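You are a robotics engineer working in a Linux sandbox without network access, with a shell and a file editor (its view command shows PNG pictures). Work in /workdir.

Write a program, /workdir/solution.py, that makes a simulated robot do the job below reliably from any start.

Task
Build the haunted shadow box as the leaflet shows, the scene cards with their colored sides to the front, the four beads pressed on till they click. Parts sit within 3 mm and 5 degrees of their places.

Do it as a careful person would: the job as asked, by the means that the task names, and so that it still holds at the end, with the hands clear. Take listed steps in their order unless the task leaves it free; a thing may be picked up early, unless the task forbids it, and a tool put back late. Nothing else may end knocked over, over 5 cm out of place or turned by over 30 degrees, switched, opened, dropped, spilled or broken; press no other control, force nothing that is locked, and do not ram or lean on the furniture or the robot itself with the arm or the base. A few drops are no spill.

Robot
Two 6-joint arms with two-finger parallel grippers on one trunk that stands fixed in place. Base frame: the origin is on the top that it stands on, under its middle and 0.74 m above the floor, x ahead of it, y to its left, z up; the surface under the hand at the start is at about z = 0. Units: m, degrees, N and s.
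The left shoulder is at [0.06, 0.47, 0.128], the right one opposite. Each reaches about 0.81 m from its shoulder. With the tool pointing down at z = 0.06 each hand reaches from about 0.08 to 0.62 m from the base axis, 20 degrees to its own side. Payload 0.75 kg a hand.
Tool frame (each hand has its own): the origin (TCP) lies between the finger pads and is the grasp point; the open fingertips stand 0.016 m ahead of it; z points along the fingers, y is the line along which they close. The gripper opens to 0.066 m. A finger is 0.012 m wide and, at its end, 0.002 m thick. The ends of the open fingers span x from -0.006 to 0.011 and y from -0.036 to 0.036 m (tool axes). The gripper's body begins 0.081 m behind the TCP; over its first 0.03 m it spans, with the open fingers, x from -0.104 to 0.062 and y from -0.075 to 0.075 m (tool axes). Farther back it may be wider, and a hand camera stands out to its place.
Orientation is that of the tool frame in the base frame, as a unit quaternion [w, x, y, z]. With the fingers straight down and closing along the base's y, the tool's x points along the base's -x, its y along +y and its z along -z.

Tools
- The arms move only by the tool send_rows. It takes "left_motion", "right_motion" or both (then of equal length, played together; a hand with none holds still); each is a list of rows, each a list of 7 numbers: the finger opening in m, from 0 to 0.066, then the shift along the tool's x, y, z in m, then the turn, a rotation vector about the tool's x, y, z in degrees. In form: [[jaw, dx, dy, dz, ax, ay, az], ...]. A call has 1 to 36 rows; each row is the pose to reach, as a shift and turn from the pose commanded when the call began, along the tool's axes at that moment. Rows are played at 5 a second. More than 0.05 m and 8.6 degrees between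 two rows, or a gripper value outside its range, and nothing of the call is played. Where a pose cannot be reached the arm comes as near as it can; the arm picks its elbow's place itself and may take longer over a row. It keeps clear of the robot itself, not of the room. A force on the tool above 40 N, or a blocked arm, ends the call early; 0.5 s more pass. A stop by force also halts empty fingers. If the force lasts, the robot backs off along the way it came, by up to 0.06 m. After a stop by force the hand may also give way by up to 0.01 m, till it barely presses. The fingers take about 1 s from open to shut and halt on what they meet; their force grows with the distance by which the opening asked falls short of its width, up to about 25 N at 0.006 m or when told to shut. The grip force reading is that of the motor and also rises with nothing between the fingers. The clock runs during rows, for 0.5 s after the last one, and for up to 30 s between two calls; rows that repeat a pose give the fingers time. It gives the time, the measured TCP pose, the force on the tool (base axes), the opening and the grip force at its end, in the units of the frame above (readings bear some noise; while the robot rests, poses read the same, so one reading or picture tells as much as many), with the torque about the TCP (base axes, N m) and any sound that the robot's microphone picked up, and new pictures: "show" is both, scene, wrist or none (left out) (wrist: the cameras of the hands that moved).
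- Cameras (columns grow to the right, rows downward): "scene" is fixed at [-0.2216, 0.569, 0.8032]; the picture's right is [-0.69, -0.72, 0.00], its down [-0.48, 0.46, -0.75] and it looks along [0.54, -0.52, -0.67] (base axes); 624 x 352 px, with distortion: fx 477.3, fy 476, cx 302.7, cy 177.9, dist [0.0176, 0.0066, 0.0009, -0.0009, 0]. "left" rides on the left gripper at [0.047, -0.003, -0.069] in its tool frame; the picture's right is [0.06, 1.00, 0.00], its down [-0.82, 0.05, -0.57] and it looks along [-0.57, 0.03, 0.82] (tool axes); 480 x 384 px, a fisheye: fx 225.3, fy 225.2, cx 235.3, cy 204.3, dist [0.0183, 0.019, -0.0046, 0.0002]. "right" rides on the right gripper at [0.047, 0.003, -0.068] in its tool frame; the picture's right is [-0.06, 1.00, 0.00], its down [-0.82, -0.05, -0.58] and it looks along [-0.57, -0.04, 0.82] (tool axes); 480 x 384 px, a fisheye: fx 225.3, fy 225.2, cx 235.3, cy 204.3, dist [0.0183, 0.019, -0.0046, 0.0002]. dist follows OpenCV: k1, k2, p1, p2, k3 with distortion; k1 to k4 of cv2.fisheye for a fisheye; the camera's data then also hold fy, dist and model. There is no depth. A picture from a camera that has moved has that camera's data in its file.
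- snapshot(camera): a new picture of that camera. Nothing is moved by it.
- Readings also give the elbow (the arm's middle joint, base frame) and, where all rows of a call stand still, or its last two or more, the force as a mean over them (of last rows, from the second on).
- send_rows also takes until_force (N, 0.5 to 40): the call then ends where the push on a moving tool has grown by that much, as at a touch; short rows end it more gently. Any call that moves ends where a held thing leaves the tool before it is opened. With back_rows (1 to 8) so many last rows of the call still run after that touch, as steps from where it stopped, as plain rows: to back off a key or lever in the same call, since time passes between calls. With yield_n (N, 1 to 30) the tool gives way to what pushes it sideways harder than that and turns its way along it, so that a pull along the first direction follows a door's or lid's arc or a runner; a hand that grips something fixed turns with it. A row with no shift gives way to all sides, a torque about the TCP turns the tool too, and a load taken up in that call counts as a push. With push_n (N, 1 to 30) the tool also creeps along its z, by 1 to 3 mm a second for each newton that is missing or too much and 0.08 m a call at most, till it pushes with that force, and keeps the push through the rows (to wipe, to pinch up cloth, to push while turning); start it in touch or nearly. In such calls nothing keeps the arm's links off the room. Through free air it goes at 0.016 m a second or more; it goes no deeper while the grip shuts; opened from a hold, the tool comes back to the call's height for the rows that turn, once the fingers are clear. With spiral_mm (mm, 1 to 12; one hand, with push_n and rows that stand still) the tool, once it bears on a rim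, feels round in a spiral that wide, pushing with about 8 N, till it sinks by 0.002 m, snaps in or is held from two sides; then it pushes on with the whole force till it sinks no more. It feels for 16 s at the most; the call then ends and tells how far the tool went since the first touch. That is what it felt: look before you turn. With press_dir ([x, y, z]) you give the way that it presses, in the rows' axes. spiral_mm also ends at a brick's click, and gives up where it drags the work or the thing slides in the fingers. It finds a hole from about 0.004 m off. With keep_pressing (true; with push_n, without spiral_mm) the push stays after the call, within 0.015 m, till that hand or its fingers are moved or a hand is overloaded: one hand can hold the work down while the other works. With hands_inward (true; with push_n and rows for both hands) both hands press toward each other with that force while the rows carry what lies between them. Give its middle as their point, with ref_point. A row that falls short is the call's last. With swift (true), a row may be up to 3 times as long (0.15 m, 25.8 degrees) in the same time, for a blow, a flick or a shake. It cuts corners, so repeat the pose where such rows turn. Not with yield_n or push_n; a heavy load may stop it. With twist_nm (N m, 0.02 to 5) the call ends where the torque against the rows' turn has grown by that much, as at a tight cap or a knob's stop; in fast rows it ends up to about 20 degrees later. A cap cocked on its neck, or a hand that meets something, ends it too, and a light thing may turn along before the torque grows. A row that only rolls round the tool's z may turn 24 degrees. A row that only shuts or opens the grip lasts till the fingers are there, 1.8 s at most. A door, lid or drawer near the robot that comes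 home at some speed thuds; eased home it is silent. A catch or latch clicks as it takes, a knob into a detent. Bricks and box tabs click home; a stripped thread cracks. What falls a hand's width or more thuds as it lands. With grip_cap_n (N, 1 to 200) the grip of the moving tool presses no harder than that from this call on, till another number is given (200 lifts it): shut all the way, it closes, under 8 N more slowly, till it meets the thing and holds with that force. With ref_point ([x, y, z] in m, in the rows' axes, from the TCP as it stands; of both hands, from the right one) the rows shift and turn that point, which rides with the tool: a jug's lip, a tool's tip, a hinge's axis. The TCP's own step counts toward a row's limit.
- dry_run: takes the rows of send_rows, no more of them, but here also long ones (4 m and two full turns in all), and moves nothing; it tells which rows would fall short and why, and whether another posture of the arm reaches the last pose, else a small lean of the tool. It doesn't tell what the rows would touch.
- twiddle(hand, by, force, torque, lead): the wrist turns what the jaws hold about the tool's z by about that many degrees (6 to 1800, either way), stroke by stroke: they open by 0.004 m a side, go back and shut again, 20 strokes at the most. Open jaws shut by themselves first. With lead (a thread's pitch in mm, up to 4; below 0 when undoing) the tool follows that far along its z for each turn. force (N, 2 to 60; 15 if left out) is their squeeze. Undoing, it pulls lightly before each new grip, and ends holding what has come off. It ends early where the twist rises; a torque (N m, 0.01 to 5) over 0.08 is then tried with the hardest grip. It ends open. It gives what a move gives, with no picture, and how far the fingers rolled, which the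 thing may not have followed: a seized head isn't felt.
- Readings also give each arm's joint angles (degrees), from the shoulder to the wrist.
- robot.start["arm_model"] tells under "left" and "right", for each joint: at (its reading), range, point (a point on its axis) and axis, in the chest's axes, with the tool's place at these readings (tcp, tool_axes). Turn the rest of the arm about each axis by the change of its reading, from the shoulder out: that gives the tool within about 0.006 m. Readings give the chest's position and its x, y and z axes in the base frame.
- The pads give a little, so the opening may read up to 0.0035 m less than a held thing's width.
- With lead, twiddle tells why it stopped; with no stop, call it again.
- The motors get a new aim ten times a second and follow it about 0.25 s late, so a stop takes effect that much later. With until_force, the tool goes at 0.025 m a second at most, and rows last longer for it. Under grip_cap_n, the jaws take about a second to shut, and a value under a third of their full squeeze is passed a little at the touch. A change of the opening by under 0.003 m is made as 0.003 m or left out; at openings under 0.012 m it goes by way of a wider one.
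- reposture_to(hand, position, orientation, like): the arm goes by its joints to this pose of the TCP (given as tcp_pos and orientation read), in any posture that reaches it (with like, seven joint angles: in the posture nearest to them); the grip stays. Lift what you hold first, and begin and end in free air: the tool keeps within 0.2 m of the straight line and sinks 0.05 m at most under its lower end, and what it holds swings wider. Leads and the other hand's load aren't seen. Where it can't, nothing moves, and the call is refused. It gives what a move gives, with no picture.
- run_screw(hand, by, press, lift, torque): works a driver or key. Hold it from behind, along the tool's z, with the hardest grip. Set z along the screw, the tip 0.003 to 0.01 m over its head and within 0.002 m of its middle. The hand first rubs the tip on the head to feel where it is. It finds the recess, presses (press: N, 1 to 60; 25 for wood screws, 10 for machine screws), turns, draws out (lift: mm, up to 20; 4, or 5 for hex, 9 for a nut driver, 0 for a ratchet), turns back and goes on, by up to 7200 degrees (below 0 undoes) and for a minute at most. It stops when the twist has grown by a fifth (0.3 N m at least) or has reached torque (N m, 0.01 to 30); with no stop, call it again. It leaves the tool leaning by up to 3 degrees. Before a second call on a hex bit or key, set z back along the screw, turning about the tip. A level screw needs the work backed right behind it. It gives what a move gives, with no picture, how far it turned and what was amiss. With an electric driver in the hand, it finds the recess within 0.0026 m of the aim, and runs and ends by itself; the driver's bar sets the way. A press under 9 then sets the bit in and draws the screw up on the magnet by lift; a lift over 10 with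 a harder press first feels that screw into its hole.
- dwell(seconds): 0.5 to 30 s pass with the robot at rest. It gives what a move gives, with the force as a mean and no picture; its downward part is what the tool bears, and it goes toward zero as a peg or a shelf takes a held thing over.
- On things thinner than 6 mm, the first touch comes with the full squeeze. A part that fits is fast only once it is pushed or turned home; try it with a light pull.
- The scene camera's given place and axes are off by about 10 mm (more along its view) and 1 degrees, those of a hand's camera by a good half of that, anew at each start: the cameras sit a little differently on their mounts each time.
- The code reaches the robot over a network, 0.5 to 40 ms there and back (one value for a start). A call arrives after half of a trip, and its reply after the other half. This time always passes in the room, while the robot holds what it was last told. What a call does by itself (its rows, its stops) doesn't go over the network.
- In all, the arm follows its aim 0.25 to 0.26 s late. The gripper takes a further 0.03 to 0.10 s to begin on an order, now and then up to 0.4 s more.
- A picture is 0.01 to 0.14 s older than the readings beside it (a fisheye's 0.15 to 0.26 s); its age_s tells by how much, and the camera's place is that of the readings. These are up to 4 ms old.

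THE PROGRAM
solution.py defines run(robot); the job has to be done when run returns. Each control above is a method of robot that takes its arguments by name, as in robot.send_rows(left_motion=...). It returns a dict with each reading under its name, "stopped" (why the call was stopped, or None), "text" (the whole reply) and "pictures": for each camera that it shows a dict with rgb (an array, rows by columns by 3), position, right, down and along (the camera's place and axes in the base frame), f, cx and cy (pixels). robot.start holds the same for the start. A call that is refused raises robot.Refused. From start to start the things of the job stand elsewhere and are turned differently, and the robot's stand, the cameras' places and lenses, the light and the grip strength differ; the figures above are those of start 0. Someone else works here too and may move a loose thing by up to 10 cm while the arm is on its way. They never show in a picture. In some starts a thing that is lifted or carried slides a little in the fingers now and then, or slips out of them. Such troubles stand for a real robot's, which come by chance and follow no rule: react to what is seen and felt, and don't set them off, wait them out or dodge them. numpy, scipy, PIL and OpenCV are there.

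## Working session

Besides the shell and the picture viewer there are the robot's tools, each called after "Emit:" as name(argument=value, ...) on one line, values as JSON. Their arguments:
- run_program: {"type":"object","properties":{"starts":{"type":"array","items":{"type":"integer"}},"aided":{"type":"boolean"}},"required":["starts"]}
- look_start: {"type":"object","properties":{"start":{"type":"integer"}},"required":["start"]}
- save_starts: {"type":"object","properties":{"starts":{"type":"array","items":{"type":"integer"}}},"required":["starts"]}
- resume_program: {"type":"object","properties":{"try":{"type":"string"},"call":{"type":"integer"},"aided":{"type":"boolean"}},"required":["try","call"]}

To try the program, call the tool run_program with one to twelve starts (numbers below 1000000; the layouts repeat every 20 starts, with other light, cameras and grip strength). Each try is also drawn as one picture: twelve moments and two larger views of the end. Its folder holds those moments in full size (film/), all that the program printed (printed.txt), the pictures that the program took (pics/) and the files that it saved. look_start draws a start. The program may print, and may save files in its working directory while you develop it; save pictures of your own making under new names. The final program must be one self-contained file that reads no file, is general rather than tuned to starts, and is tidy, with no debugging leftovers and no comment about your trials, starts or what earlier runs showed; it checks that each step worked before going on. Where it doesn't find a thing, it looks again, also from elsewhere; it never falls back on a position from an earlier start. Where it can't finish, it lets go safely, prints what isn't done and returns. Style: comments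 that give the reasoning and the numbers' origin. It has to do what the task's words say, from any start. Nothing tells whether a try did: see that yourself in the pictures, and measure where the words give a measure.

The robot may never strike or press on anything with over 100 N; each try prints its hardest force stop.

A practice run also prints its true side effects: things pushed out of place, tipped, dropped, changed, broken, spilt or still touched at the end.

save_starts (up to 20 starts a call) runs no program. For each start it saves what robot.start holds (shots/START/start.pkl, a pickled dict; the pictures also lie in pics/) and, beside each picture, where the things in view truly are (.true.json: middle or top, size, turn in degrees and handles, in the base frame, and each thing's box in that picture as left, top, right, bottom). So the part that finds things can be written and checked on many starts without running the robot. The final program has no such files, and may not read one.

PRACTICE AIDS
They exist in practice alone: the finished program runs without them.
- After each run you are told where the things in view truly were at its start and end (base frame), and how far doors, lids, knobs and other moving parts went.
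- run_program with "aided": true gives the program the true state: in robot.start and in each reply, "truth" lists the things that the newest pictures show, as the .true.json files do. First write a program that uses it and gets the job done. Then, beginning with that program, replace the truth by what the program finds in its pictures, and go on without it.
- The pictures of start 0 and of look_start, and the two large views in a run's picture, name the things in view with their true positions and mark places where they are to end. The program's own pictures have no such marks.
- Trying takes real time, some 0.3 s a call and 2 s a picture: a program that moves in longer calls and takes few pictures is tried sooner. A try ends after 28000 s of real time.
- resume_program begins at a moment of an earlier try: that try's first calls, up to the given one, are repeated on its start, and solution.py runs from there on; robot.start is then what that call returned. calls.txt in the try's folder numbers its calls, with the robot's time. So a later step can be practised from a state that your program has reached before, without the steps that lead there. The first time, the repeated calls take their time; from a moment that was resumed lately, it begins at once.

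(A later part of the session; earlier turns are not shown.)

```bash
cd /workdir/dev; cat h_job.py
```

```text
from contextlib import suppress
from g_plan import *

# How far a part may have slid in the fingers (tool axes): a little, or a lot. The pads leave it free to shift
# along x and z and to turn about y.
SLIDES = np.array([(5, 0.3, 5, 1.5, 7, 1.5), (9, 0.3, 9, 2, 35, 2)])


class NoRoute(Setback):
    """The arm has not set out, so another goal may be tried at once."""


class Job:
    """Carries out the steps. eyes are the places from which the present part's seat has been watched, and
    watch is the arm that was last near the work."""

    def __init__(self, robot):
        self.world = World(robot)
        self.plan = Planner(self.world)
        self.eyes, self.watch, self.to_do = [], None, list(self.world.parts)

    # ---- Moving about

    def travel(self, arm, goal, jaw=None, wary=False, alone=False):
        """Go to joint readings by a free route. Unless this arm is to move alone, the other is parked if it bars
        the way. A wary arm looks whether the base still stands where it stood before it dips below the pins near it."""
        if jaw is not None:
            arm.jaw = jaw
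        if arm.adrift:
            arm.anchor_command()
        path = self.plan.route(arm, goal)
        if path is None and not alone and self.plan.route(arm, goal, partner=False) is not None:
            self.park(arm.other, alone=True)
            path = self.plan.route(arm, goal)
        if path is None:
            raise NoRoute(f"there is no free route for the {arm.name} arm")
        arm.nudge, path = np.eye(4), np.vstack([arm.q, path])
        if wary:
            zone, hand = Hulls(box((-205, -200, 0), (205, 200, PIN_TOP + 5))).moved(self.world.base.local), arm.load()
            entry = next((k for k, q in enumerate(path) if arm.body(q, hand).gap(zone) < 0), 0)
            if entry > 2:
                self.go_along(arm, np.vstack([arm.q, self.plan.rows(arm, path[:entry])]))
                self.look([arm], self.world.base)
                path = np.vstack([arm.q, self.plan.rows(arm, path[entry - 1:])])
        self.go_along(arm, path)

    @staticmethod
    def go_along(arm, path):
        try:
            arm.follow(path[1:])
        except Setback:
            reached = np.abs(path - arm.q).max(1).argmin()
            arm.retreat = [arm.true_pose(q) for q in path[max(reached - 3, 0):max(reached, 1)][::-1]]
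            raise

    def park(self, arm, alone=False):
        goal = np.array([-20 * arm.side, -14, 95, 0, 90, np.clip(arm.q[5], -90, 90)])
        if np.abs(goal - arm.q)[:5].max() > 5:
            self.travel(arm, goal, alone=alone)

    def join(self, arm, goal, wary=False):
        """Bring an open hand to the other, which stays where it is: by way of its parking place if need be."""
        arm.jaw = OPEN
        if self.plan.route(arm, goal) is None:
            self.park(arm, alone=True)
        self.travel(arm, goal, OPEN, wary, alone=True)

    def post(self, arm, points, keep_clear, eyes, ahead=None, **where):
        """Bring an open hand to where it sees the points past the other, which stays where it is or, near the
        base, is about to go to a pose ahead. False if there is no such place that it can get to."""
        arm.jaw = OPEN
        for _ in range(3):
            now = arm.other.here()
            arm.other.tool.local = now if ahead is None else ahead
            goal = self.plan.vantage(arm, points, keep_clear, taken=eyes, **where)
            arm.other.tool.local = now
            if goal is None:
                break
            eyes.append(apply(arm.true_pose(goal), arm.camera.local[:3, 3]))
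            with suppress(NoRoute):
                self.join(arm, goal, wary=ahead is not None)
                return True
        return False

    def make_room(self, arm, qs, hand):
        """Park the other arm if it is in the way of these postures."""
        other = arm.other.body(arm.other.q, arm.other.load())
        if min(arm.body(q, hand).gap(other) for q in qs) < SAFE_GAP:
            self.park(arm.other)

    @staticmethod
    def withdraw(arm):
        poses, arm.retreat = arm.retreat, []
        if poses:
            arm.move(*poses, step=9, free=False)

    # ---- Looking

    def survey(self):
        """Find the three boards. The different turns of the hands bring out the arms' flaws."""
        w, seen = self.world, []
        for arm, place, heading, lean, boards in (
                (w.left, (340, 230, 270), 0, 10, [w.rack]), (w.right, (330, -300, 260), 0, 5, [w.tray]),
                (w.right, (330, -300, 190), 60, 0, [w.tray]), (w.right, (320, -120, 230), 70, 10, [w.base]),
                (w.left, (320, 200, 220), -80, 0, [w.rack]), (w.left, (320, 30, 240), -40, 25, [w.base]),
                (w.left, (250, 130, 210), -120, 0, [w.base, w.rack]), (w.right, (250, -200, 200), -40, 0, [w.base, w.tray])):
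            outward = turn(lean * unit(np.cross(place - arm.shoulder, Z)))
            goal = arm.solve(arm.leaning(pose(place, outward @ turn(heading * Z) @ DOWN)))
            self.make_room(arm, [goal], arm.hand_hulls(OPEN))
            self.travel(arm, goal, OPEN)
            views = w.views(arm)
            seen += [board for board in boards if w.look(views, board)]
        for board in w.boards:
            if board not in seen:
                self.find_board(board)
        w.room = Hulls.join([room_hulls(), leaflet_hulls(min(w.rack.local[0, 3] + 155, w.tray.local[0, 3] + 170))])

    def overlook(self, point, eyes, size=120, ranges=(320,)):
        """A free hand's view from above of a place of that size, from another side than before."""
        points = point + np.array([(x, y, 0) for x in (-1, 0, 1) for y in (-1, 0, 1)]) * size / 2
        for arm in sorted((arm for arm in self.world.arms if not arm.held), key=lambda a: norm(a.shoulder - point)):
            self.park(arm.other)
            goal = self.plan.vantage(arm, points, [Hulls(box(point - size / 2, point + size / 2))], ranges, (45, 60, 80), eyes)
            if goal is not None:
                self.travel(arm, goal, OPEN)
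                eyes.append(arm.camera.world()[:3, 3])
                return self.world.views(arm)
        return []

    def find_board(self, board):
        eyes, middle = [], board.local[:3, 3] + DECK * Z
        for aside in (0 * X, 0 * X, 70 * Y, -70 * Y, -70 * X):
            views = self.overlook(middle + aside, eyes)
            fit = views and self.world.look(views, board)
            if fit and fit.support()[1] > 100:
                return
        raise Setback(f"the {board.name} cannot be found")

    def look(self, viewers, board=None, part=None, wider=()):
        """Look at a board and a part. If the board has moved, the plans that rest on it are off."""
        before = board and board.local
        fit = self.world.look(self.world.views(*viewers), board, part, wider)
        if fit is None:
            self.recover()
            self.find_board(board)
        if fit is None or board and norm(twist_of(inverse(before) @ board.local) * [1, 1, 1, 2, 2, 2]) > 7:
            raise Setback(f"the {board.name} has moved")
        return fit

    def shown(self, fit, part):
        return fit.support(part)[0] > 0.5 and colour_match(fit.views, part, self.world.scene) > 0.2

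    def still(self, part, *arguments):
        """Such a view for finding a part, fixed in the world so that it keeps its worth when the hand has gone on."""
        views = self.overlook(*arguments)
        for view in views:
            self.world.look([view])
            view.camera = Node("camera", view.camera.world())
            view.cover(apply(self.world.base.local, LETTERING), 0)
            view.heed_only([part.shape.paint[0], *part.shape.rear], self.world.things)
        return views

    def find(self, part):
        """Search for a part from high up, first round where it was last and then ever farther off, and make
        sure of each likely spot from near by."""
        w, before, views, checked = self.world, part.world(), [], []
        last = apply(before, part.middle) * [1, 1, 0] + BOARD * Z
        patches = [np.array([x, y, BOARD]) for x in (190, 380) for y in (-380, -150, 80, 310)] + [np.array([330, 520, 0])]
        part.parent = None
        try:
            for patch in [last] + sorted(patches, key=lambda patch: norm(patch - last)):
                eyes = []
                views += [view for _ in range(3 if patch is last else 2) for view in self.still(part, patch, eyes)]
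                likely = w.spots(views, part, last)[:len(checked) + 2]
                for spot in [s for s in likely if all(norm(s - c) > part.size / 3 for c in checked)][:2]:
                    ranges, sides = np.array([110, 150, 200]) + 0.6 * part.size, []
                    near = [view for _ in range(3) for view in self.still(part, spot, sides, part.size, ranges)]
                    if near and w.identify(near, part, spot, before):
                        return
                    checked.append(spot)
        finally:
            if part.lost:
                part.local = before
        raise Setback(f"the {part.name} cannot be found")

    def check_hold(self, arm, viewers, board):
        """See how the part sits in the fingers. True if it has slid."""
        part, before = arm.held, arm.pinch.local
        part.doubt = part.doubt + variances(IN_HAND / 3 + arm.grip.swivel / 2)
        fit = self.look(viewers, board, part, [variances(slide + 2 * arm.grip.swivel) for slide in SLIDES])
        if arm.opening < EMPTY or not self.shown(fit, part):
            raise Setback(f"the {part.name} is not seen in the fingers")
        part.doubt = fit.covariance[-6:, -6:]
        print("slid", twist_of(inverse(before) @ arm.pinch.local))
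        return norm(twist_of(inverse(before) @ arm.pinch.local)) > 4

    def look_across(self, arm):
        """Check a hold with the other hand's camera. A part slides between the pads, so that shows best from
        the side of one of them. True if it has slid."""
        part, watcher = arm.held, arm.other
        points = apply(part.world(), part.shape.at[::len(part.shape.at) // 25])
        self.post(watcher, points, [arm.body(arm.q, arm.load())], [], elevations=range(-30, 76, 15), along=arm.here()[:3, 1])
        return self.check_hold(arm, [watcher, arm], None)

    def examine(self, arm):
        """Find out anew how a part sits in the fingers: up in free air, where the other hand sees all of it."""
        goal = arm.solve(arm.leaning(pose((220, 120 * arm.side, 310), DOWN)))
        self.make_room(arm, [goal], arm.load())
        self.travel(arm, goal)
        arm.pinch.local, arm.held.doubt = pose(PAD), variances(IN_HAND)
        self.look_across(arm)
        arm.held.setbacks = 0

    # ---- Taking parts

    def close_on(self, arm, part, grip):
        """From in front of a part, go in and shut the fingers on it."""
        tool = part.world() @ grip.tool
        arm.retreat = [arm.here()]
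        arm.move(back(tool, 25), step=12, jaw=grip.jaw, rest=2)
        arm.settle(back(tool, 25), PAD, within=1.0)
        arm.move(tool, step=7)
        arm.settle(tool, PAD, within=0.9, tries=3)
        if grip.sink:
            arm.press(back(tool, -grip.sink), PAD, 2 * tool[:3, 2])
        arm.set_jaw(0)
        print("grip", part.name, arm.opening, grip.width, arm.reply[arm.name + "_gripper_force"])
        # The pads give, so the opening reads up to 2 mm less than the part's width.
        if not -3 < arm.opening - grip.width < 1.5 or arm.opening < EMPTY:
            arm.set_jaw(grip.jaw)
            raise Setback(f"the fingers missed the {part.name}")
        # The fingers centre the part and turn it square to their pads.
        slide = twist_of(inverse(pose(PAD)) @ inverse(arm.here()) @ tool @ pose(PAD)) * [1, 0, 1, 0.5, 1, 0]
        arm.pinch.local = pose(PAD) @ twist(slide)
        part.parent, part.local, part.doubt = arm.pinch, inverse(grip.tool @ pose(PAD)), variances(IN_HAND + grip.swivel)
        arm.held, arm.grip, arm.retreat, part.setbacks = part, grip, [], 0

    def stand_off(self, arm, tool):
        """Joint readings in front of a grip from which the open hand sees the part."""
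        obstacles, hand = self.plan.obstacles(), arm.hand_hulls(OPEN)
        for distance in (60, 75, 90, 110):
            q = quick_joints(arm, back(tool, distance), 0)
            if q is not None and arm.body(q, hand).gap(obstacles) > 12:
                return q
        return arm.solve(back(tool, 60))

    def drag(self, part):
        """Draw a part that no grip gets at into the open, under the shut fingertips. It is then sought anew."""
        shift, arm, tool, point = self.plan.dragging(part)
        print("dbg drag", shift, arm.name, tool[:3, 3], tool[:3, 2])
        goal = arm.solve(pose(40 * Z) @ tool)
        self.make_room(arm, [goal, arm.solve(pose(shift) @ tool)], arm.hand_hulls(OPEN))
        self.travel(arm, goal, 0)
        arm.retreat, part.lost = [pose(40 * Z) @ tool], True
        arm.move(pose(5 * Z) @ tool, step=7)
        arm.settle(pose(5 * Z) @ tool, point, within=1.0, tries=2)
        # The arm gives about 0.5 mm per newton, so 3 mm too deep is a light push.
        arm.move(pose(-3 * Z) @ tool, step=3, free=False)
        arm.move(pose(shift - 3 * Z) @ tool, step=5, free=False)
        arm.retreat, part.local = [pose(shift + 40 * Z) @ tool], pose(shift) @ part.world()
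        part.parent = None
        self.withdraw(arm)

    def pick(self, part):
        _, arm, grip, _ = self.plan.first_grip(part)
        if grip is None:
            return self.drag(part)
        tool = part.world() @ grip.tool
        goal = self.stand_off(arm, tool)
        self.make_room(arm, [goal, arm.solve(tool)], arm.hand_hulls(OPEN))
        self.travel(arm, goal, OPEN)
        before = part.local
        if not self.shown(self.look([arm], part.parent, part, [9 * part.doubt]), part):
            part.local, part.lost = before, True
            raise Setback(f"the {part.name} is not where it was")
        way = self.plan.way_out(part)
        self.close_on(arm, part, grip)
        arm.move(way[1] @ inverse(way[0]) @ arm.here(), step=5, free=False)

    def hand_over(self, giver, at, grip):
        taker, part = giver.other, giver.held
        goal = giver.solve(at @ giver.grasp())
        self.make_room(giver, [goal], giver.load())
        self.travel(giver, goal)
        if self.look_across(giver):
            raise Setback(f"the {part.name} has slid in the fingers")
        self.join(taker, taker.solve(back(part.world() @ grip.tool, 70)))
        self.look([taker, giver], None, part)
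        self.close_on(taker, part, grip)
        giver.held, giver.retreat = None, [back(giver.here(), 50)]
        giver.set_jaw(min(giver.grip.jaw + 6, OPEN))
        self.withdraw(giver)

    # ---- Seating parts

    def offset(self, part, angle=0):
        """Where the part's tip is from where it belongs, and how the part is turned, in the seat's axes."""
        seat = self.world.base.world() @ part.seat @ pose(part.tip, turn(angle * Z))
        return twist_of(inverse(seat) @ part.world() @ pose(part.tip))

    def misfit(self, part):
        """How far the part is off its seat sideways and upward, and how far it is turned."""
        offset = min((self.offset(part, angle) for angle in part.turns), key=lambda o: abs(o[5]))
        return norm(offset[:2]), offset[2], norm(offset[3:5 if len(part.turns) > 1 else 6])

    def aim(self, arm, angle, shift, tilt=(0, 0, 0)):
        """The tool's pose that puts the held part's tip at a shift from where it belongs."""
        part = arm.held
        seat = self.world.base.world() @ part.seat @ pose(rotation=turn(angle * Z))
        return seat @ pose(part.tip + shift, turn(tilt)) @ pose(-part.tip) @ arm.grasp()

    def bring(self, arm):
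        """Carry the held part to just over its seat, with the other hand's camera watching."""
        w, part, watcher = self.world, arm.held, arm.other
        _, angle, gate = self.plan.seating(arm, part, arm.grasp(), arm.grip.jaw)
        way = lambda k: self.plan.way_in(part, angle, gate)[k] @ arm.grasp()
        qs = [arm.solve(way(k)) for k in range(3)] + [arm.solve(back(way(2), 45))]
        self.make_room(arm, qs, arm.load())
        self.travel(arm, qs[0], wary=True)
        low = part.shape.at[part.shape.at[:, 2] < part.tip[2] + 14]
        low = apply(way(1) @ inverse(arm.grasp()), part.tip + (low - part.tip) * 1.1 - 3 * Z)[::max(1, len(low) // 30)]
        watched = self.post(watcher, low, [arm.body(q, arm.load()) for q in qs], self.eyes, way(1))
        viewers = [watcher, arm] if watched else [arm]
        if self.check_hold(arm, viewers, w.base):
            self.eyes = self.eyes[:-1]
            raise Setback(f"the {part.name} has slid in the fingers")
        arm.settle(way(0), apply(inverse(arm.grasp()), part.tip), within=1.2, tries=3)
        arm.retreat = [way(1), way(0)]
        arm.move(way(1), step=5)
        return angle, viewers

    def tap_in(self, arm, angle, viewers):
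        """Lower the part past its rim. The arm scatters by about as much as a tenon has play, and a part that
        bears on the rim doesn't slide, so it is lifted and tried anew, on a spiral of places. Told to go 4.5 mm
        deep, the soft arm stays within 1 mm of a rim that it bears on, and sinks past 3.2 if it is free."""
        part = arm.held
        for k in range(12):
            # A tap that misses can turn a part that is held by its edges by ten degrees between the pads.
            swung = k > 0 and arm.grip.swivel.any()
            if swung or k % 4 == 0 and (k or part.play < 1):
                arm.move(self.aim(arm, angle, (part.depth + 5 + 7 * swung) * Z), step=3, free=False)
                part.doubt = part.doubt + variances([0, 0, 0, 0, 5 * swung, 0])
                self.check_hold(arm, viewers, self.world.base)
            aside = 0.4 * np.sqrt(k) * turn(137.5 * k * Z) @ Y
            aim = lambda sunk, tilt=(0, 0, 0): self.aim(arm, angle, aside + (part.depth - sunk) * Z, tilt)
            sunk = lambda: part.depth - self.offset(part, angle)[2]
            arm.move(aim(-3), step=3, free=False)
            arm.settle(aim(-3), apply(inverse(arm.grasp()), part.tip), within=0.6 * part.play, tries=3)
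            print("hover", self.offset(part, angle))
            arm.move(aim(4.5), step=2, free=False)
            print("probe", self.offset(part, angle))
            if 1 < sunk() < 3.2:
                # It has caught where the taper ends; rocking frees it.
                arm.move(aim(4.5, (1.5, 1, 0.7)), aim(5, (-1.5, -1, -0.7)), aim(5.5), step=3, free=False)
                print("rocked", self.offset(part, angle))
            if sunk() >= 3.2:
                return
        raise Setback(f"the {part.name} does not go in")

    def seat(self, arm):
        w, part = self.world, arm.held
        angle, viewers = self.bring(arm)
        snaps = arm.snaps
        self.tap_in(arm, angle, viewers)
        # A part that catches turns in the fingers unfelt, so a long way down is begun with a look.
        for height in [part.depth - 10] * (part.depth - part.drop > 30) + [part.drop - 1] * 2:
            arm.move(self.aim(arm, angle, height * Z), step=5, free=False)
            self.check_hold(arm, viewers, w.base)
            aside, high, turned = self.misfit(part)
            print("seen", self.offset(part, angle))
            if aside > 2 + part.play or high > part.depth - 3.5 or turned > 5:
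                raise Setback(f"the {part.name} has caught on the way in")
            if high < part.drop + 2.5:
                break
        arm.relax()
        arm.retreat = [back(arm.here(), 45)]
        arm.set_jaw(arm.grip.jaw)
        arm.held, part.clicked = None, arm.snaps > snaps
        part.parent, part.local = w.base, part.seat @ pose(rotation=turn(angle * Z))
        self.withdraw(arm)
        self.check_seat(part, viewers)

    def check_seat(self, part, viewers):
        """Look at a part that has been let go, from elsewhere if these hands see too little of it."""
        part.doubt, eyes = variances([0.7, 0.7, 1.5, 1, 1, 1]), []
        wider = [variances([2, 2, 3 + part.drop / 2, 3, 3, 2])]
        for _ in range(3):
            before = part.local
            fit = self.look(viewers, self.world.base, part, wider)
            print("end", self.offset(part), fit.support(part), colour_match(fit.views, part, self.world.scene))
            if self.shown(fit, part) and fit.support(part)[1] >= 12:
                self.watch = viewers[-1]
                return
            part.local, arm = before, viewers[0]
            eyes.append(arm.camera.world()[:3, 3])
            goal = self.plan.vantage(arm, apply(part.world(), part.shape.at[part.shape.at[:, 2] > 10][::3]),
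                                     [arm.other.body(arm.other.q, arm.other.load())], taken=eyes)
            if goal is not None:
                self.travel(arm, goal, OPEN)
        part.lost = True
        raise Setback(f"the {part.name} is not in its place")

    def push_home(self, part):
        """Push on a part with the shut fingertips: a bead, harder each time, until it clicks. A push fit takes
        up to 24 N, and the robot stops at 40."""
        pusher = self.plan.pusher(part, apply(part.world(), part.crown), [-3 * Z, 25 * Z], self.watch)
        if pusher is None:
            raise Setback(f"no fingertip gets at the {part.name}")
        arm, tool, point = pusher
        over = lambda height: pose(height * Z) @ tool
        goal = arm.solve(over(25))
        self.make_room(arm, [goal], arm.hand_hulls(OPEN))
        self.travel(arm, goal, 0)
        arm.retreat, snaps = [over(25)], arm.snaps
        arm.move(over(5), step=7)
        arm.settle(over(5), point, within=0.8, tries=3)
        home = over(-self.misfit(part)[1])
        arm.move(home, step=3, free=False)
        for force in (16, 23, 30) if isinstance(part, Bead) else (6,):
            arm.press(home, point, -force * Z)
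            print("press", force, twist_of(inverse(home @ pose(point)) @ arm.here() @ pose(point)), arm.reply[arm.name + "_ft_force"])
            part.clicked = arm.snaps > snaps
            if part.clicked:
                break
        self.withdraw(arm)
        part.local = part.seat.copy()
        if not part.clicked:
            arm.set_jaw(OPEN)
            self.check_seat(part, [arm])

    # ---- The job

    def recover(self):
        """After a setback: notice a part that has left the fingers, and get the hands into free air."""
        for arm in self.world.arms:
            if arm.held:
                arm.set_jaw(0)
                arm.held.setbacks += 1
                if arm.opening < EMPTY:
                    arm.held.hang(None)
                    arm.held.lost, arm.held = True, None
            self.withdraw(arm)

    def carry_on(self, arm):
        """Do the next thing for a part in the hand. After repeated setbacks, or before giving up on a grip,
        make sure that it is held as thought."""
        cost, change = self.plan.next_hand(arm)
        if arm.held.setbacks >= (2 if cost < np.inf else 1):
            self.examine(arm)
        elif cost == np.inf:
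            self.set_down(arm)
        elif change:
            self.hand_over(arm, *change)
        else:
            self.seat(arm)

    def advance(self, part):
        """Do the next thing that a part needs. False if it needs nothing more: it has to sit within 3 mm and
        5 degrees, less what a fit may err."""
        arm = next((arm for arm in self.world.arms if arm.held is part), None)
        aside, high, turned = self.misfit(part)
        entered = part.parent is self.world.base and aside < 2.5 and turned < 4.5 and high < part.depth - 3
        if part.lost:
            self.find(part)
        elif arm:
            self.carry_on(arm)
        elif not entered or high > 2.3 and part.crown is None:
            self.pick(part)
        elif high > 2.3 and not isinstance(part, Bead) or isinstance(part, Bead) and not part.clicked:
            self.push_home(part)
        else:
            part.local = part.seat.copy()
            return False
        return True

    def persist(self, name, step, *arguments):
        """Repeat a step until it has nothing left to do, and take stock after each setback. Four of a kind
        in a row are enough."""
        setbacks = [None]
        while len(setbacks) <= 24 and (setbacks[-1] is None or setbacks[-4:].count(setbacks[-1]) < 4):
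            try:
                if setbacks[-1]:
                    self.recover()
                if not step(*arguments):
                    return
                setbacks.append(None)
            except Setback as setback:
                print(f"{name}: {setback}")
                setbacks.append(str(setback))
        raise Setback(f"{name}: given up")

    def prepare(self):
        for arm in self.world.arms:
            arm.anchor_command()
            arm.find_camera()
        self.persist("survey", self.survey)

    def install(self, part):
        self.eyes = []
        self.persist(part.name, self.advance, part)
        self.to_do.remove(part)

    def inspect(self):
        """Look the finished box over from well away, from the front and from behind, since later work may have
        disturbed a bead or a figure. The hands stay there."""
        w = self.world
        near = Hulls(box((-165, -160, 0), (165, 160, 240))).moved(w.base.local)
        for arm, x in ((w.right, 90), (w.left, -90)):
            points = apply(w.base.local, [(x, y, 55) for y in range(-60, 61, 20)])
            other = arm.other.body(arm.other.q, arm.other.load())
            goal = self.plan.vantage(arm, points, [near, other], (240, 280, 320), (30, 45))
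            if goal is None:
                self.park(arm)
            else:
                self.travel(arm, goal, OPEN)
        fit = self.look(w.arms, w.base)
        self.to_do = [part for part in w.beads + w.figures if fit.support(part)[1] >= 20 and fit.support(part)[0] < 0.3]
        for part in list(self.to_do):
            part.lost = True
            self.install(part)

    def set_down(self, arm):
        """Let go of a part just over a free patch of the table."""
        tool = self.plan.resting_place(arm)
        self.travel(arm, arm.solve(pose(40 * Z) @ tool))
        arm.move(tool, step=5, free=False)
        arm.retreat = [back(tool, 45)]
        arm.set_jaw(arm.grip.jaw)
        arm.held.hang(None)
        arm.held.doubt, arm.held = variances(2 * IN_HAND), None
        self.withdraw(arm)

    def let_go(self):
        for arm in sorted(self.world.arms, key=lambda arm: arm.held is not None):
            if arm.held:
                self.set_down(arm)
            self.park(arm)

    def build(self):
        self.prepare()
        for part in self.world.parts:
            self.install(part)
        self.persist("inspection", self.inspect)


def run(robot):
    job = Job(robot)
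    try:
        job.build()
    except Setback as setback:
        print(setback)
        with suppress(Setback):
            job.recover()
            job.persist("letting go", job.let_go)
    print("Not done: " + ", ".join(part.name for part in job.to_do) if job.to_do else "The shadow box is built.")
```

```bash
cd /workdir/dev; cat harness.py; cat sum.sh; cat g_plan.py
```

```text
"""practice only: logs calls, pictures and fits"""
import sys,pickle,time,os,copy
import numpy as np,cv2
import d_vision,e_arm,f_world,devv
from a_geom import *
np.set_printoptions(precision=2,suppress=True,linewidth=220)
class H: pass
h=H();h.n=0;h.pic=0;h.log=[];h.moves=[];h.truth=None;h.time=0;h.draw=True;h.world=None;h.drops={};h.travelling=False
class Robot:
    def __init__(s,r): s._r=r;s.start=r.start;s.Refused=r.Refused
    def __getattr__(s,k):
        f=getattr(s._r,k)
        def g(**kw):
            fake=False
            for a in (h.world.arms if h.world and k=='send_rows' else ()):
                rows=kw.get(a.name+'_motion')
                if rows and a.held and len(rows)>8 and h.travelling and h.drops.get(a.held,0)>0 and h.rng.random()<.7:
                    h.drops[a.held]-=1;j=int(h.rng.integers(2,len(rows)-1));fake=True
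                    kw[a.name+'_motion']=rows[:j]+[[min(.066,a.opening/1000+.02)]+r[1:] for r in rows[j:j+2]]
                    print('DROP',a.held.name,'row',j,'of',len(rows))
            o=f(**kw)
            if fake: o=dict(o);o['stopped']='dropped it (practice)'
            h.n+=1;h.time=o.get('time',h.time)
            if o.get('truth'): h.truth=o['truth']
            if o.get('stopped') or 'short' in o['text'] or 'heard' in o['text'] or o.get('sound'): print(f'[{h.n}] {k}:',o.get('stopped'),'|',' '.join(l for l in o['text'].split('\n') if not l.startswith(('left_','right_','chest','time')))[:500],o.get('sound',''))
            if k=='snapshot':
                p=dict(o['pictures'][kw['camera']]);p['hand']=kw['camera'];p['truth']=o.get('truth');p['call']=h.n;o['pictures'][kw['camera']]=p;h.log.append(p);p['i']=len(h.log)-1
            return o
        return g
def start(robot,n0=0):
    sys.stdout=open('dbg.txt','w',buffering=1);os.makedirs('fit',exist_ok=True);h.n=n0
    return Robot(robot)
_view=e_arm.Arm.view
def view(s,picture=None):
    v=_view(s,picture)
    if picture is None:
        p=h.log[-1];p['q']=s.q.copy();p['opening']=s.opening;v.p=p
    return v
e_arm.Arm.view=view
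_follow=e_arm.Arm.follow
def follow(s,path,rest=1,free=True):
    q0=s.q.copy();c0=s.command.copy();r=_follow(s,path,rest,free)
    prev=path[-2] if len(path)>1 else q0
    h.moves.append(dict(n=h.n,hand=s.name,q0=q0,goal=path[-1],way=np.clip((path[-1]-prev)/.02,-1,1),cmd=e_arm.joints(s.shoulder,s.command),c0=c0,c1=s.command.copy(),q=s.q.copy(),free=free,rows=len(path),force=s.reply[s.name+'_ft_force'],held=s.held.name if s.held else None))
    e=s.true_pose(s.q)[:3,3]-s.true_pose(path[-1])[:3,3]
    print(f'  [{h.n}] t={h.time} {s.name} rows {len(path)} at',s.here()[:3,3].round(1),'err',e,'rot',round(norm(turn_of(inverse(s.true_pose(s.q))@s.true_pose(path[-1]))),2),'F',np.array(s.reply[s.name+'_ft_force']),'jaw',round(s.opening,1),'' if free else 'contact')
    return r
e_arm.Arm.follow=follow
_commit=f_world.World.commit
def commit(w,fit):
    d=fit.drift().reshape(-1,6);_commit(w,fit)
    print(f'  [{h.n}] fit pics',[v.p['i'] for v in fit.views],' '.join(f'{n.name}:{fit.support(n)[0]:.2f}/{fit.support(n)[1]}' for n in fit.targets if fit.support(n)[1]))
    for n,x in zip(fit.free,d):
        if np.abs(x).max()>.25: print('      ',n.name,x,'+-',np.sqrt(np.diag(fit.covariance))[6*fit.free.index(n):][:6])
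    for v in fit.views: note(w,v,fit)
f_world.World.commit=commit
def note(w,v,fit=None):
    v.p['cam']=v.camera.world();v.p['poses']=[(n.name,n.world()) for n in w.boards+w.parts+[n for a in w.arms for n in (a.tool,*a.fingers)]];v.p['mount']=v.camera.local.copy()
    if fit is not None and h.draw: cv2.imwrite(f'fit/{v.p["i"]:03d}_{v.p["hand"]}.jpg',devv.draw(fit,v)[::-1,::-1,::-1],[1,88])
def finish():
    pickle.dump(h.log,open('log.pkl','wb'));pickle.dump(h.moves,open('moves.pkl','wb'));print('calls',h.n,'pics',len(h.log),'time',h.time,'cpu',time.process_time())
def save(w,name):
    S=dict(n=h.n,doubt=w.doubt,room=w.room.corners,boards=[b.local for b in w.boards],
      parts=[(w.boards.index(p.parent) if p.parent in w.boards else None,p.local) for p in w.parts],
      arms=[{**{k:getattr(a,k) for k in ('flaws','nudge','lag','lag_doubt','command','adrift','jaw')},'cam':a.camera.local} for a in w.arms])
    pickle.dump(S,open(f'cp_{name}.pkl','wb'));print('checkpoint',name,'call',h.n)
def load(w,path):
    S=pickle.load(open(path,'rb'));h.n=S['n'];w.doubt=S['doubt'];w.room=f_world.Hulls(S['room'])
    for b,l in zip(w.boards,S['boards']): b.local=l
    for p,(k,l) in zip(w.parts,S['parts']): p.parent=None if k is None else w.boards[k];p.local=l
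    for a,d in zip(w.arms,S['arms']):
        a.camera.local=d.pop('cam')
        for k,v in d.items(): setattr(a,k,v)
        a.read(a.reply)
for d in /workdir/runs/$1_start*; do echo "== $(basename $d) snaps: $(grep -c -i 'heard.*snap' $d/dbg.txt) hovers $(grep -c ^hover $d/dbg.txt)"; grep -v "^  \[\|^      \|^grip\|^hover\|^probe\|^seen\|^end\|^press\|^checkpoint\|^=====\|^rocked\|^slid\|^dbg\|^STEP pick [a-z ]*\[[0-9]*\] pic [0-9]*  $" $d/dbg.txt | cut -c1-150 | grep -v -i "heard.*snap" | head -${2:-16}; done
from f_world import *

SAFE_GAP = 16  # a moving arm strays up to about 10 mm from its path
SAFE_HEIGHT = 165  # over the pins, wherever the base may have been moved to
CHANGE_COST = 7  # a change of hands is as unwelcome as a squeeze through 2 mm of room


def ease(t):
    t = np.clip(t, 0, 1)
    return t * t * (3 - 2 * t)


def back(tool, distance):
    return tool @ pose(-distance * Z)


def quick_joints(arm, tool, margin=3):
    """Joint readings good enough for planning, or None if the pose is out of reach."""
    if not within_limits(joints(arm.shoulder, tool), -12):
        return None
    q = arm.solve(tool, 2)
    return q if within_limits(q, margin) else None


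class Planner:
    """Chooses grips, viewpoints and routes that the arms can reach and that keep clear of everything."""

    def __init__(self, world):
        self.world, self.known = world, {}

    def obstacles(self, *without):
        loose = [n for n in self.world.things if n not in without and all(n is not a.held for a in self.world.arms)]
        return Hulls.join([self.world.room] + [n.shape.hulls.moved(n.world()) for n in loose])

    def strain(self, arm, tools, hand, obstacles):
        """What it costs to take these tool poses in turn: infinite if one is out of reach or touches something.
        A cost of 1 stands for 5 mm of room, 6 degrees to a joint's limit, or 12 to the elbow's."""
        qs = []
        for tool in tools:
            qs.append(quick_joints(arm, tool))
            if qs[-1] is None or abs(qs[-1][5] - qs[0][5]) > 90:
                return np.inf
        gap = min(arm.body(q, hand).gap(obstacles) for q in qs)
        if gap < 1.5:
            return np.inf
        room = np.minimum(np.array(qs) - JOINT_LOW, JOINT_HIGH - np.array(qs)).min(0)
        return (5 / gap) ** 2 + (6 / room.min()) ** 2 + (12 / room[2]) ** 2

    def way_out(self, part):
        """The poses through which a part leaves its place."""
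        rise = 22 if isinstance(part, (Wall, Card, Figure)) else 15
        return [part.world(), pose(rise * Z) @ part.world()]

    def pick_strain(self, arm, part, grip):
        if grip.sink and abs(part.world()[2, 0]) < 0.85:
            return np.inf
        tool = part.world() @ grip.tool
        tools = [back(tool, 60), back(tool, 25)] + [p @ grip.tool for p in self.way_out(part)]
        return self.strain(arm, tools, arm.hand_hulls(grip.jaw), self.obstacles(part))

    def way_in(self, part, angle, gate):
        """The poses through which a part comes to its seat: a gate in free air, just over the rim, and home."""
        seat = self.world.base.world() @ part.seat
        return [seat @ pose(lift, turn(angle * Z)) for lift in ((part.depth + 5) * Z + gate, (part.depth + 5) * Z, part.drop * Z)]

    def seating(self, arm, part, tool, jaw):
        """The best turn and gate for seating a part held with the tool at that pose in its frame, and the cost."""
        obstacles, hand, best = self.obstacles(part), arm.hand_hulls(jaw), (np.inf, None, None)
        for angle in part.turns:
            for gate in part.gates:
                way = self.way_in(part, angle, gate)
                cost = self.strain(arm, [p @ tool for p in way] + [back(way[-1] @ tool, 40)], hand, obstacles)
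                if cost < best[0]:
                    gap = part.shape.hulls.moved(way[0]).gap(obstacles)
                    best = min(best, (cost + (5 / max(gap, 0.1)) ** 2, angle, gate), key=lambda b: b[0])
        return best

    def round_seating(self, arm, part, grip):
        """The cost of seating with a grip. Grips that differ only by a turn of a round part are seated alike."""
        key = (arm, *np.round(grip.tool[2], 3)) if len(part.turns) > 1 else (arm, grip)
            self.known[key] = self.seating(arm, part, grip.tool, grip.jaw)[0] if grip.tool[2, 2] < 0 else np.inf

    def seatable(self, arm, part):
        """The grips with which an arm can seat a part, the best first."""
        if arm not in self.known:
            costs = [(grip.cost + self.round_seating(arm, part, grip), grip) for grip in part.grips]
            self.known[arm] = sorted((c for c in costs if c[0] < np.inf), key=lambda c: c[0])
        return self.known[arm]

    def meeting(self, giver, part, tool, jaw, grip):
        """The cost and the pose of a part, held with the tool at that pose in its frame, at which the other
        hand can take it with the grip. The hands come from their own sides; free is a turn about y."""
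        taker, obstacles, hand = giver.other, self.obstacles(part), giver.other.hand_hulls(grip.jaw)
        apart = unit((tool[:3, 3] - HAND * tool[:3, 2] - grip.tool[:3, 3] + HAND * grip.tool[:3, 2]) * giver.side)
        across = unit(np.cross(apart, 0.2 * tool[:3, 0] - tool[:3, 2] - grip.tool[:3, 2]))
        upright = np.array([across, apart, np.cross(across, apart)])
        middle, best = (tool[:3, 3] + grip.tool[:3, 3]) / 2, (np.inf, None)
        for place in ((200, -60, 290), (200, 0, 290), (200, 60, 290), (270, -60, 290), (270, 0, 290), (270, 60, 290)):
            for lean in (0, 25, 50):
                for sway, swing in ((0, 0), (-20, 0), (20, 0), (0, -25), (0, 25)):
                    rotation = turn(swing * Z) @ turn(-lean * Y) @ turn(sway * X) @ upright
                    at = pose(place - rotation @ middle, rotation)
                    if quick_joints(taker, at @ grip.tool) is None:
                        continue
                    strain = self.strain(giver, [at @ tool, back(at @ tool, 40)], giver.hand_hulls(jaw, part, tool), obstacles)
                    if strain < best[0]:
                        held = Hulls.join([obstacles, giver.body(giver.solve(at @ tool, 2), giver.hand_hulls(jaw))])
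                        strain += self.strain(taker, [back(at @ grip.tool, 70), at @ grip.tool], hand, held)
                        best = min(best, (strain, at), key=lambda b: b[0])
        return best

    def handover(self, giver, part, tool, jaw, count):
        """The first of count changes of hands after which a part can be seated: the cost of all, the part's
        pose and the other hand's grip."""
        taker = giver.other
        giving = Hulls.join([giver.hand_hulls(jaw).moved(back(tool, d)) for d in (0, 40)])
        wanted = self.seatable(taker, part) if count == 1 else [(g.cost, g) for g in part.spare_grips if not g.sink]
        for cost, grip in sorted(wanted, key=lambda w: w[0]):
            if min(taker.hand_hulls(grip.jaw).moved(back(grip.tool, d)).gap(giving) for d in (0, 25, 60)) < 6:
                continue
            if count > 1:
                if (taker, grip, count) not in self.known:
                    self.known[taker, grip, count] = self.handover(taker, part, grip.tool, grip.jaw, count - 1)[0]
                cost += self.known[taker, grip, count]
            if cost < np.inf:
                strain, at = self.meeting(giver, part, tool, jaw, grip)
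                if at is not None:
                    return cost + strain, at, grip
        return np.inf, None, None

    def first_grip(self, part):
        """The cost, the arm and the grip with which a part is best taken, and how often it then changes hands.
        If no grip leads to its seat, any will do: it can be set down the handier way up."""
        self.known = {}
        picks = sorted(((grip.cost + self.pick_strain(arm, part, grip), arm, grip)
                        for arm in self.world.arms for grip in part.grips + part.spare_grips), key=lambda p: p[0])
        best = (np.inf, *picks[0][1:], 0) if picks[0][0] < np.inf else (np.inf, None, None, 0)
        for count in (0, 1, 2):
            for cost, arm, grip in picks:
                cost += CHANGE_COST * count
                if cost >= best[0] - 2 * count:
                    break
                cost += self.handover(arm, part, grip.tool, grip.jaw, count)[0] if count else self.round_seating(arm, part, grip)
                best = min(best, (cost, arm, grip, count), key=lambda b: b[0])
        return best

    def next_hand(self, arm):
        """What it costs to seat the held part, and None if that is best done as it is held; else its pose
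        and the other hand's grip for a change."""
        self.known, part, tool = {}, arm.held, arm.grasp()
        best = (self.seating(arm, part, tool, arm.grip.jaw)[0] if tool[2, 2] < 0 else np.inf, None)
        for count in (1, 2):
            if best[0] > (CHANGE_COST + 2) * count:
                cost, at, grip = self.handover(arm, part, tool, arm.grip.jaw, count)
                best = min(best, (cost + CHANGE_COST * count, (at, grip)), key=lambda b: b[0])
        return best

    def pusher(self, part, spot, shifts, usual=None):
        """The arm, its pose and the point of its shut fingertips (in the tool's frame) with which a spot of a
        part is best pushed on and led through the shifts: as upright as can be. None if there is none."""
        obstacles, hand, best = self.obstacles(part), self.world.left.hand_hulls(0), (np.inf, None)
        for arm in self.world.arms:
            for heading in range(0, 360, 15):
                for lean in (0, 8, 16, 24, 32, 40, -8, -16, -24, -32, -40):
                    rotation = turn(heading * Z) @ turn(-lean * Y) @ DOWN
                    point = np.array([PAD[0] - 4 * np.sign(np.round(rotation[2, 0], 3)), 0, FINGER[0, 2]])
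                    tool = pose(spot - rotation @ point, rotation)
                    cost = (lean / 15) ** 2 + (arm is not usual)
                    if cost < best[0]:
                        cost += self.strain(arm, [pose(shift) @ tool for shift in shifts], hand, obstacles)
                        cost += np.abs(joints(arm.shoulder, tool) - arm.q).max() / 200
                        best = min(best, (cost, (arm, tool, point)), key=lambda b: b[0])
        return best[1]

    def dragging(self, part):
        """The level shift that brings a part farthest into the open without its running into anything, and
        the fingertip for it, which bears on the middle of the part's bulk."""
        world, obstacles, ways = part.world(), self.obstacles(part), []
        low, high = max(part.shape.boxes, key=lambda bounds: np.prod(bounds[1] - bounds[0]))
        spot = apply(world, (low + high) / 2) + min((high - low) / 2 / (np.abs(world[2, :3]) + 1e-6)) * Z
        gap = lambda shift: part.shape.hulls.moved(pose(shift + 3 * Z) @ world).gap(obstacles)
        for heading in range(0, 360, 15):
            for length in range(10, 101, 10):
                shift = length * turn(heading * Z) @ X
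                if gap(shift) < min(gap(0 * X), 0) - 1:
                    break
                end = apply(world, part.middle) + shift
                floor = self.world.under(end[None], part)[0]
                room = Hulls(box(end * [1, 1, 0] + floor * Z + 60 * Z - 1, end + 130 * Z)).gap(obstacles)
                beside = Hulls(box(end * [1, 1, 0] + floor * Z + 4 * Z - 1, end + 9 * Z)).gap(
                    Hulls(obstacles.corners[obstacles.corners[..., 2].max(1) > floor + 1]))
                ways.append((min(room, beside, 55) - length / 10, shift))
        for _, shift in sorted(ways, key=lambda way: -way[0])[:12]:
            pusher = self.pusher(part, spot, [40 * Z, 0 * Z, shift / 2, shift, shift + 40 * Z])
            if pusher:
                return shift, *pusher
        raise Setback(f"there is no way to take the {part.name}")

    def resting_place(self, arm):
        """The tool's pose that brings a held part down to a free patch of the table, the handiest way up
        that can be reached."""
        part, grasp, best = arm.held, arm.grasp(), (np.inf, None)
        obstacles, hand = self.obstacles(), arm.hand_hulls(arm.grip.jaw)
        for rest in [*part.rests, *part.tilts()]:
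            for heading in range(0, 360, 45):
                for spin in part.turns if rest.any() else [0]:
                    rotation = turn(heading * Z) @ turn(rest) @ turn(spin * Z)
                    for x, y in ((130, 120), (130, 200), (130, 280), (200, 400), (280, 500), (360, 500)):
                        at = pose((x, arm.side * y, 2 - (part.corners @ rotation[2]).min()), rotation)
                        tools = [at @ grasp, pose(40 * Z) @ at @ grasp, back(at @ grasp, 45)]
                        strain = self.strain(arm, tools, hand, obstacles) if tools[0][2, 2] < -0.3 else np.inf
                        if strain < best[0] and part.shape.hulls.moved(pose(15 * Z) @ at).gap(obstacles) > 12:
                            best = (strain, at @ grasp)
            if best[1] is not None:
                return best[1]
        raise Setback(f"there is no free place for the {part.name}")

    def route(self, arm, goal, partner=True):
        """Joint readings, a row each, along an arc to the goal, or None. The arcs differ in how far they lift
        the hand; if none will do, they are bent at random."""
        hand, start, obstacles = arm.load(), arm.q, self.obstacles()
        if partner:
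            obstacles = Hulls.join([obstacles, arm.other.body(arm.other.q, arm.other.load())])
        ends = [arm.body(q, hand) for q in (start, goal)]
        ends = [(body.corners[:-2].mean((0, 1)), body.gaps(obstacles), body.corners[..., 2].min()) for body in ends]
        t, random, best = np.linspace(0, 1, 61)[:, None], np.random.default_rng(0), (-np.inf, None)
        for trial, lift in enumerate([0, 5, 10, 16, 23, 31, 40] + list(random.uniform(5, 35, 50))):
            delay, bump = min(lift / 70, 0.25), ease(t / 0.4) * ease((1 - t) / 0.4)
            path = start + (goal - start) * ease((t - delay) / (1 - 2 * delay))
            # The shoulder lifts until the upper arm stands upright, then the elbow; the wrist keeps the hand's slant.
            wanted = bump[:, 0] * lift
            by_shoulder = np.minimum(wanted, 6 * np.logaddexp(0, (path[:, 1] + 4) / 6))
            by_elbow = 1.2 * (wanted - by_shoulder)
            path[:, 1] -= by_shoulder
            path[:, 2] -= by_elbow
            path[:, 4] += (by_shoulder + by_elbow) * np.cos(np.radians(path[:, 3]))
            if trial > 6:
                path += bump * random.normal(size=6) * [12, 8, 15, 15, 15, 25]
            path = np.clip(path, np.min([JOINT_LOW + 2, start, goal], 0), np.max([JOINT_HIGH - 2, start, goal], 0))
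            path, spare = self.rows(arm, path), np.inf
            for q in np.vstack([path, (np.vstack([start, path[:-1]]) + path) / 2])[random.permutation(2 * len(path))]:
                body = arm.body(q, hand)
                middle, lowest = body.corners[:-2].mean((0, 1)), body.corners[..., 2].min()
                aside = [norm((middle - end[0])[:2]) for end in ends]
                gaps = np.min([end[1] - 2.5 + 0.2 * max(d - 15, 0) for end, d in zip(ends, aside)], 0).clip(max=SAFE_GAP)
                height = min([SAFE_HEIGHT] + [end[2] - 25 + 0.8 * d for end, d in zip(ends, aside)])
                spare = min(spare, (body.gaps(obstacles) - gaps).min(), max(lowest - height, -2))
                if spare <= best[0]:
                    break
            best = max(best, (spare, path), key=lambda b: b[0])
            if best[0] >= 0 or trial >= 6 and best[0] >= -2:
                break
        return best[1] if best[0] > -5 else None

    @staticmethod
    def rows(arm, path):
        """Space a path into rows of at most 32 mm and 6.5 degrees that start and end gently."""
        tools = np.array([links(arm.shoulder, q)[0] for q in path])
        shifts = np.linalg.norm(np.diff(tools[:, :3, 3], axis=0), axis=1)
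        turns = np.degrees(Rotation.from_matrix(tools[:-1, :3, :3].transpose(0, 2, 1) @ tools[1:, :3, :3]).magnitude())
        length = np.r_[0, np.cumsum(np.max([shifts / 32, turns / 6.5, np.abs(np.diff(path, axis=0)).max(1) / 9], 0) + 1e-6)]
        speed = np.r_[0.25, 0.6, np.ones(int(np.ceil(max(length[-1] - 1.7, 0)))), 0.6, 0.25]
        return np.array([np.interp(np.cumsum(speed) / speed.sum() * length[-1], length, column) for column in path.T]).T

    def vantage(self, arm, points, keep_clear=(), ranges=(130, 170, 220, 280), elevations=(15, 30, 45, 60), taken=(), along=None):
        """Joint readings from which an arm's camera sees most of the points: from near by, from another side
        than the eyes already taken, and along a line if one is given. None if there are none."""
        middle, hand = points.mean(0), arm.hand_hulls(OPEN) if not arm.held else arm.load()
        obstacles = Hulls.join([self.obstacles(), *keep_clear])
        scene = [n for n in self.world.scene if arm.tool not in n.chain()]
        choices = []
        for heading in range(0, 360, 20):
            for elevation in elevations:
                way = turn(heading * Z) @ turn(-elevation * Y) @ X
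                fresh = min([1] + [0.3 + norm(np.cross(way, unit(eye - middle))) for eye in taken])
                fresh *= 1 if along is None else min(0.2 + abs(way @ along), 1)
                choices += [(fresh * 200 / (100 + distance), middle + distance * way) for distance in ranges]
        best = (0, None)
        for worth, eye in sorted(choices, key=lambda c: -c[0]):
            if worth <= best[0]:
                break
            seen = None
            for roll in (0, 40, -40, 80, -80, 180):
                # The fingers fill the picture's lower half, so the points go 20 degrees above its middle.
                sight = unit(middle - eye)
                right = unit(np.cross(Z, sight))
                axes = np.array([right, np.cross(sight, right), sight]).T @ turn(roll * Z) @ turn(-20 * X)
                q = quick_joints(arm, pose(eye, axes) @ inverse(arm.camera.local), 6)
                if q is None:
                    continue
                seen = 1 - hidden(points - 2 * sight, eye, scene).mean() if seen is None else seen
                value = worth * seen ** 2 - 0.0006 * np.abs(q - arm.q).max()
                if value > best[0] and arm.body(q, hand).gap(obstacles) > SAFE_GAP + 4:
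                    best = (value, q)
        return best[1]
```

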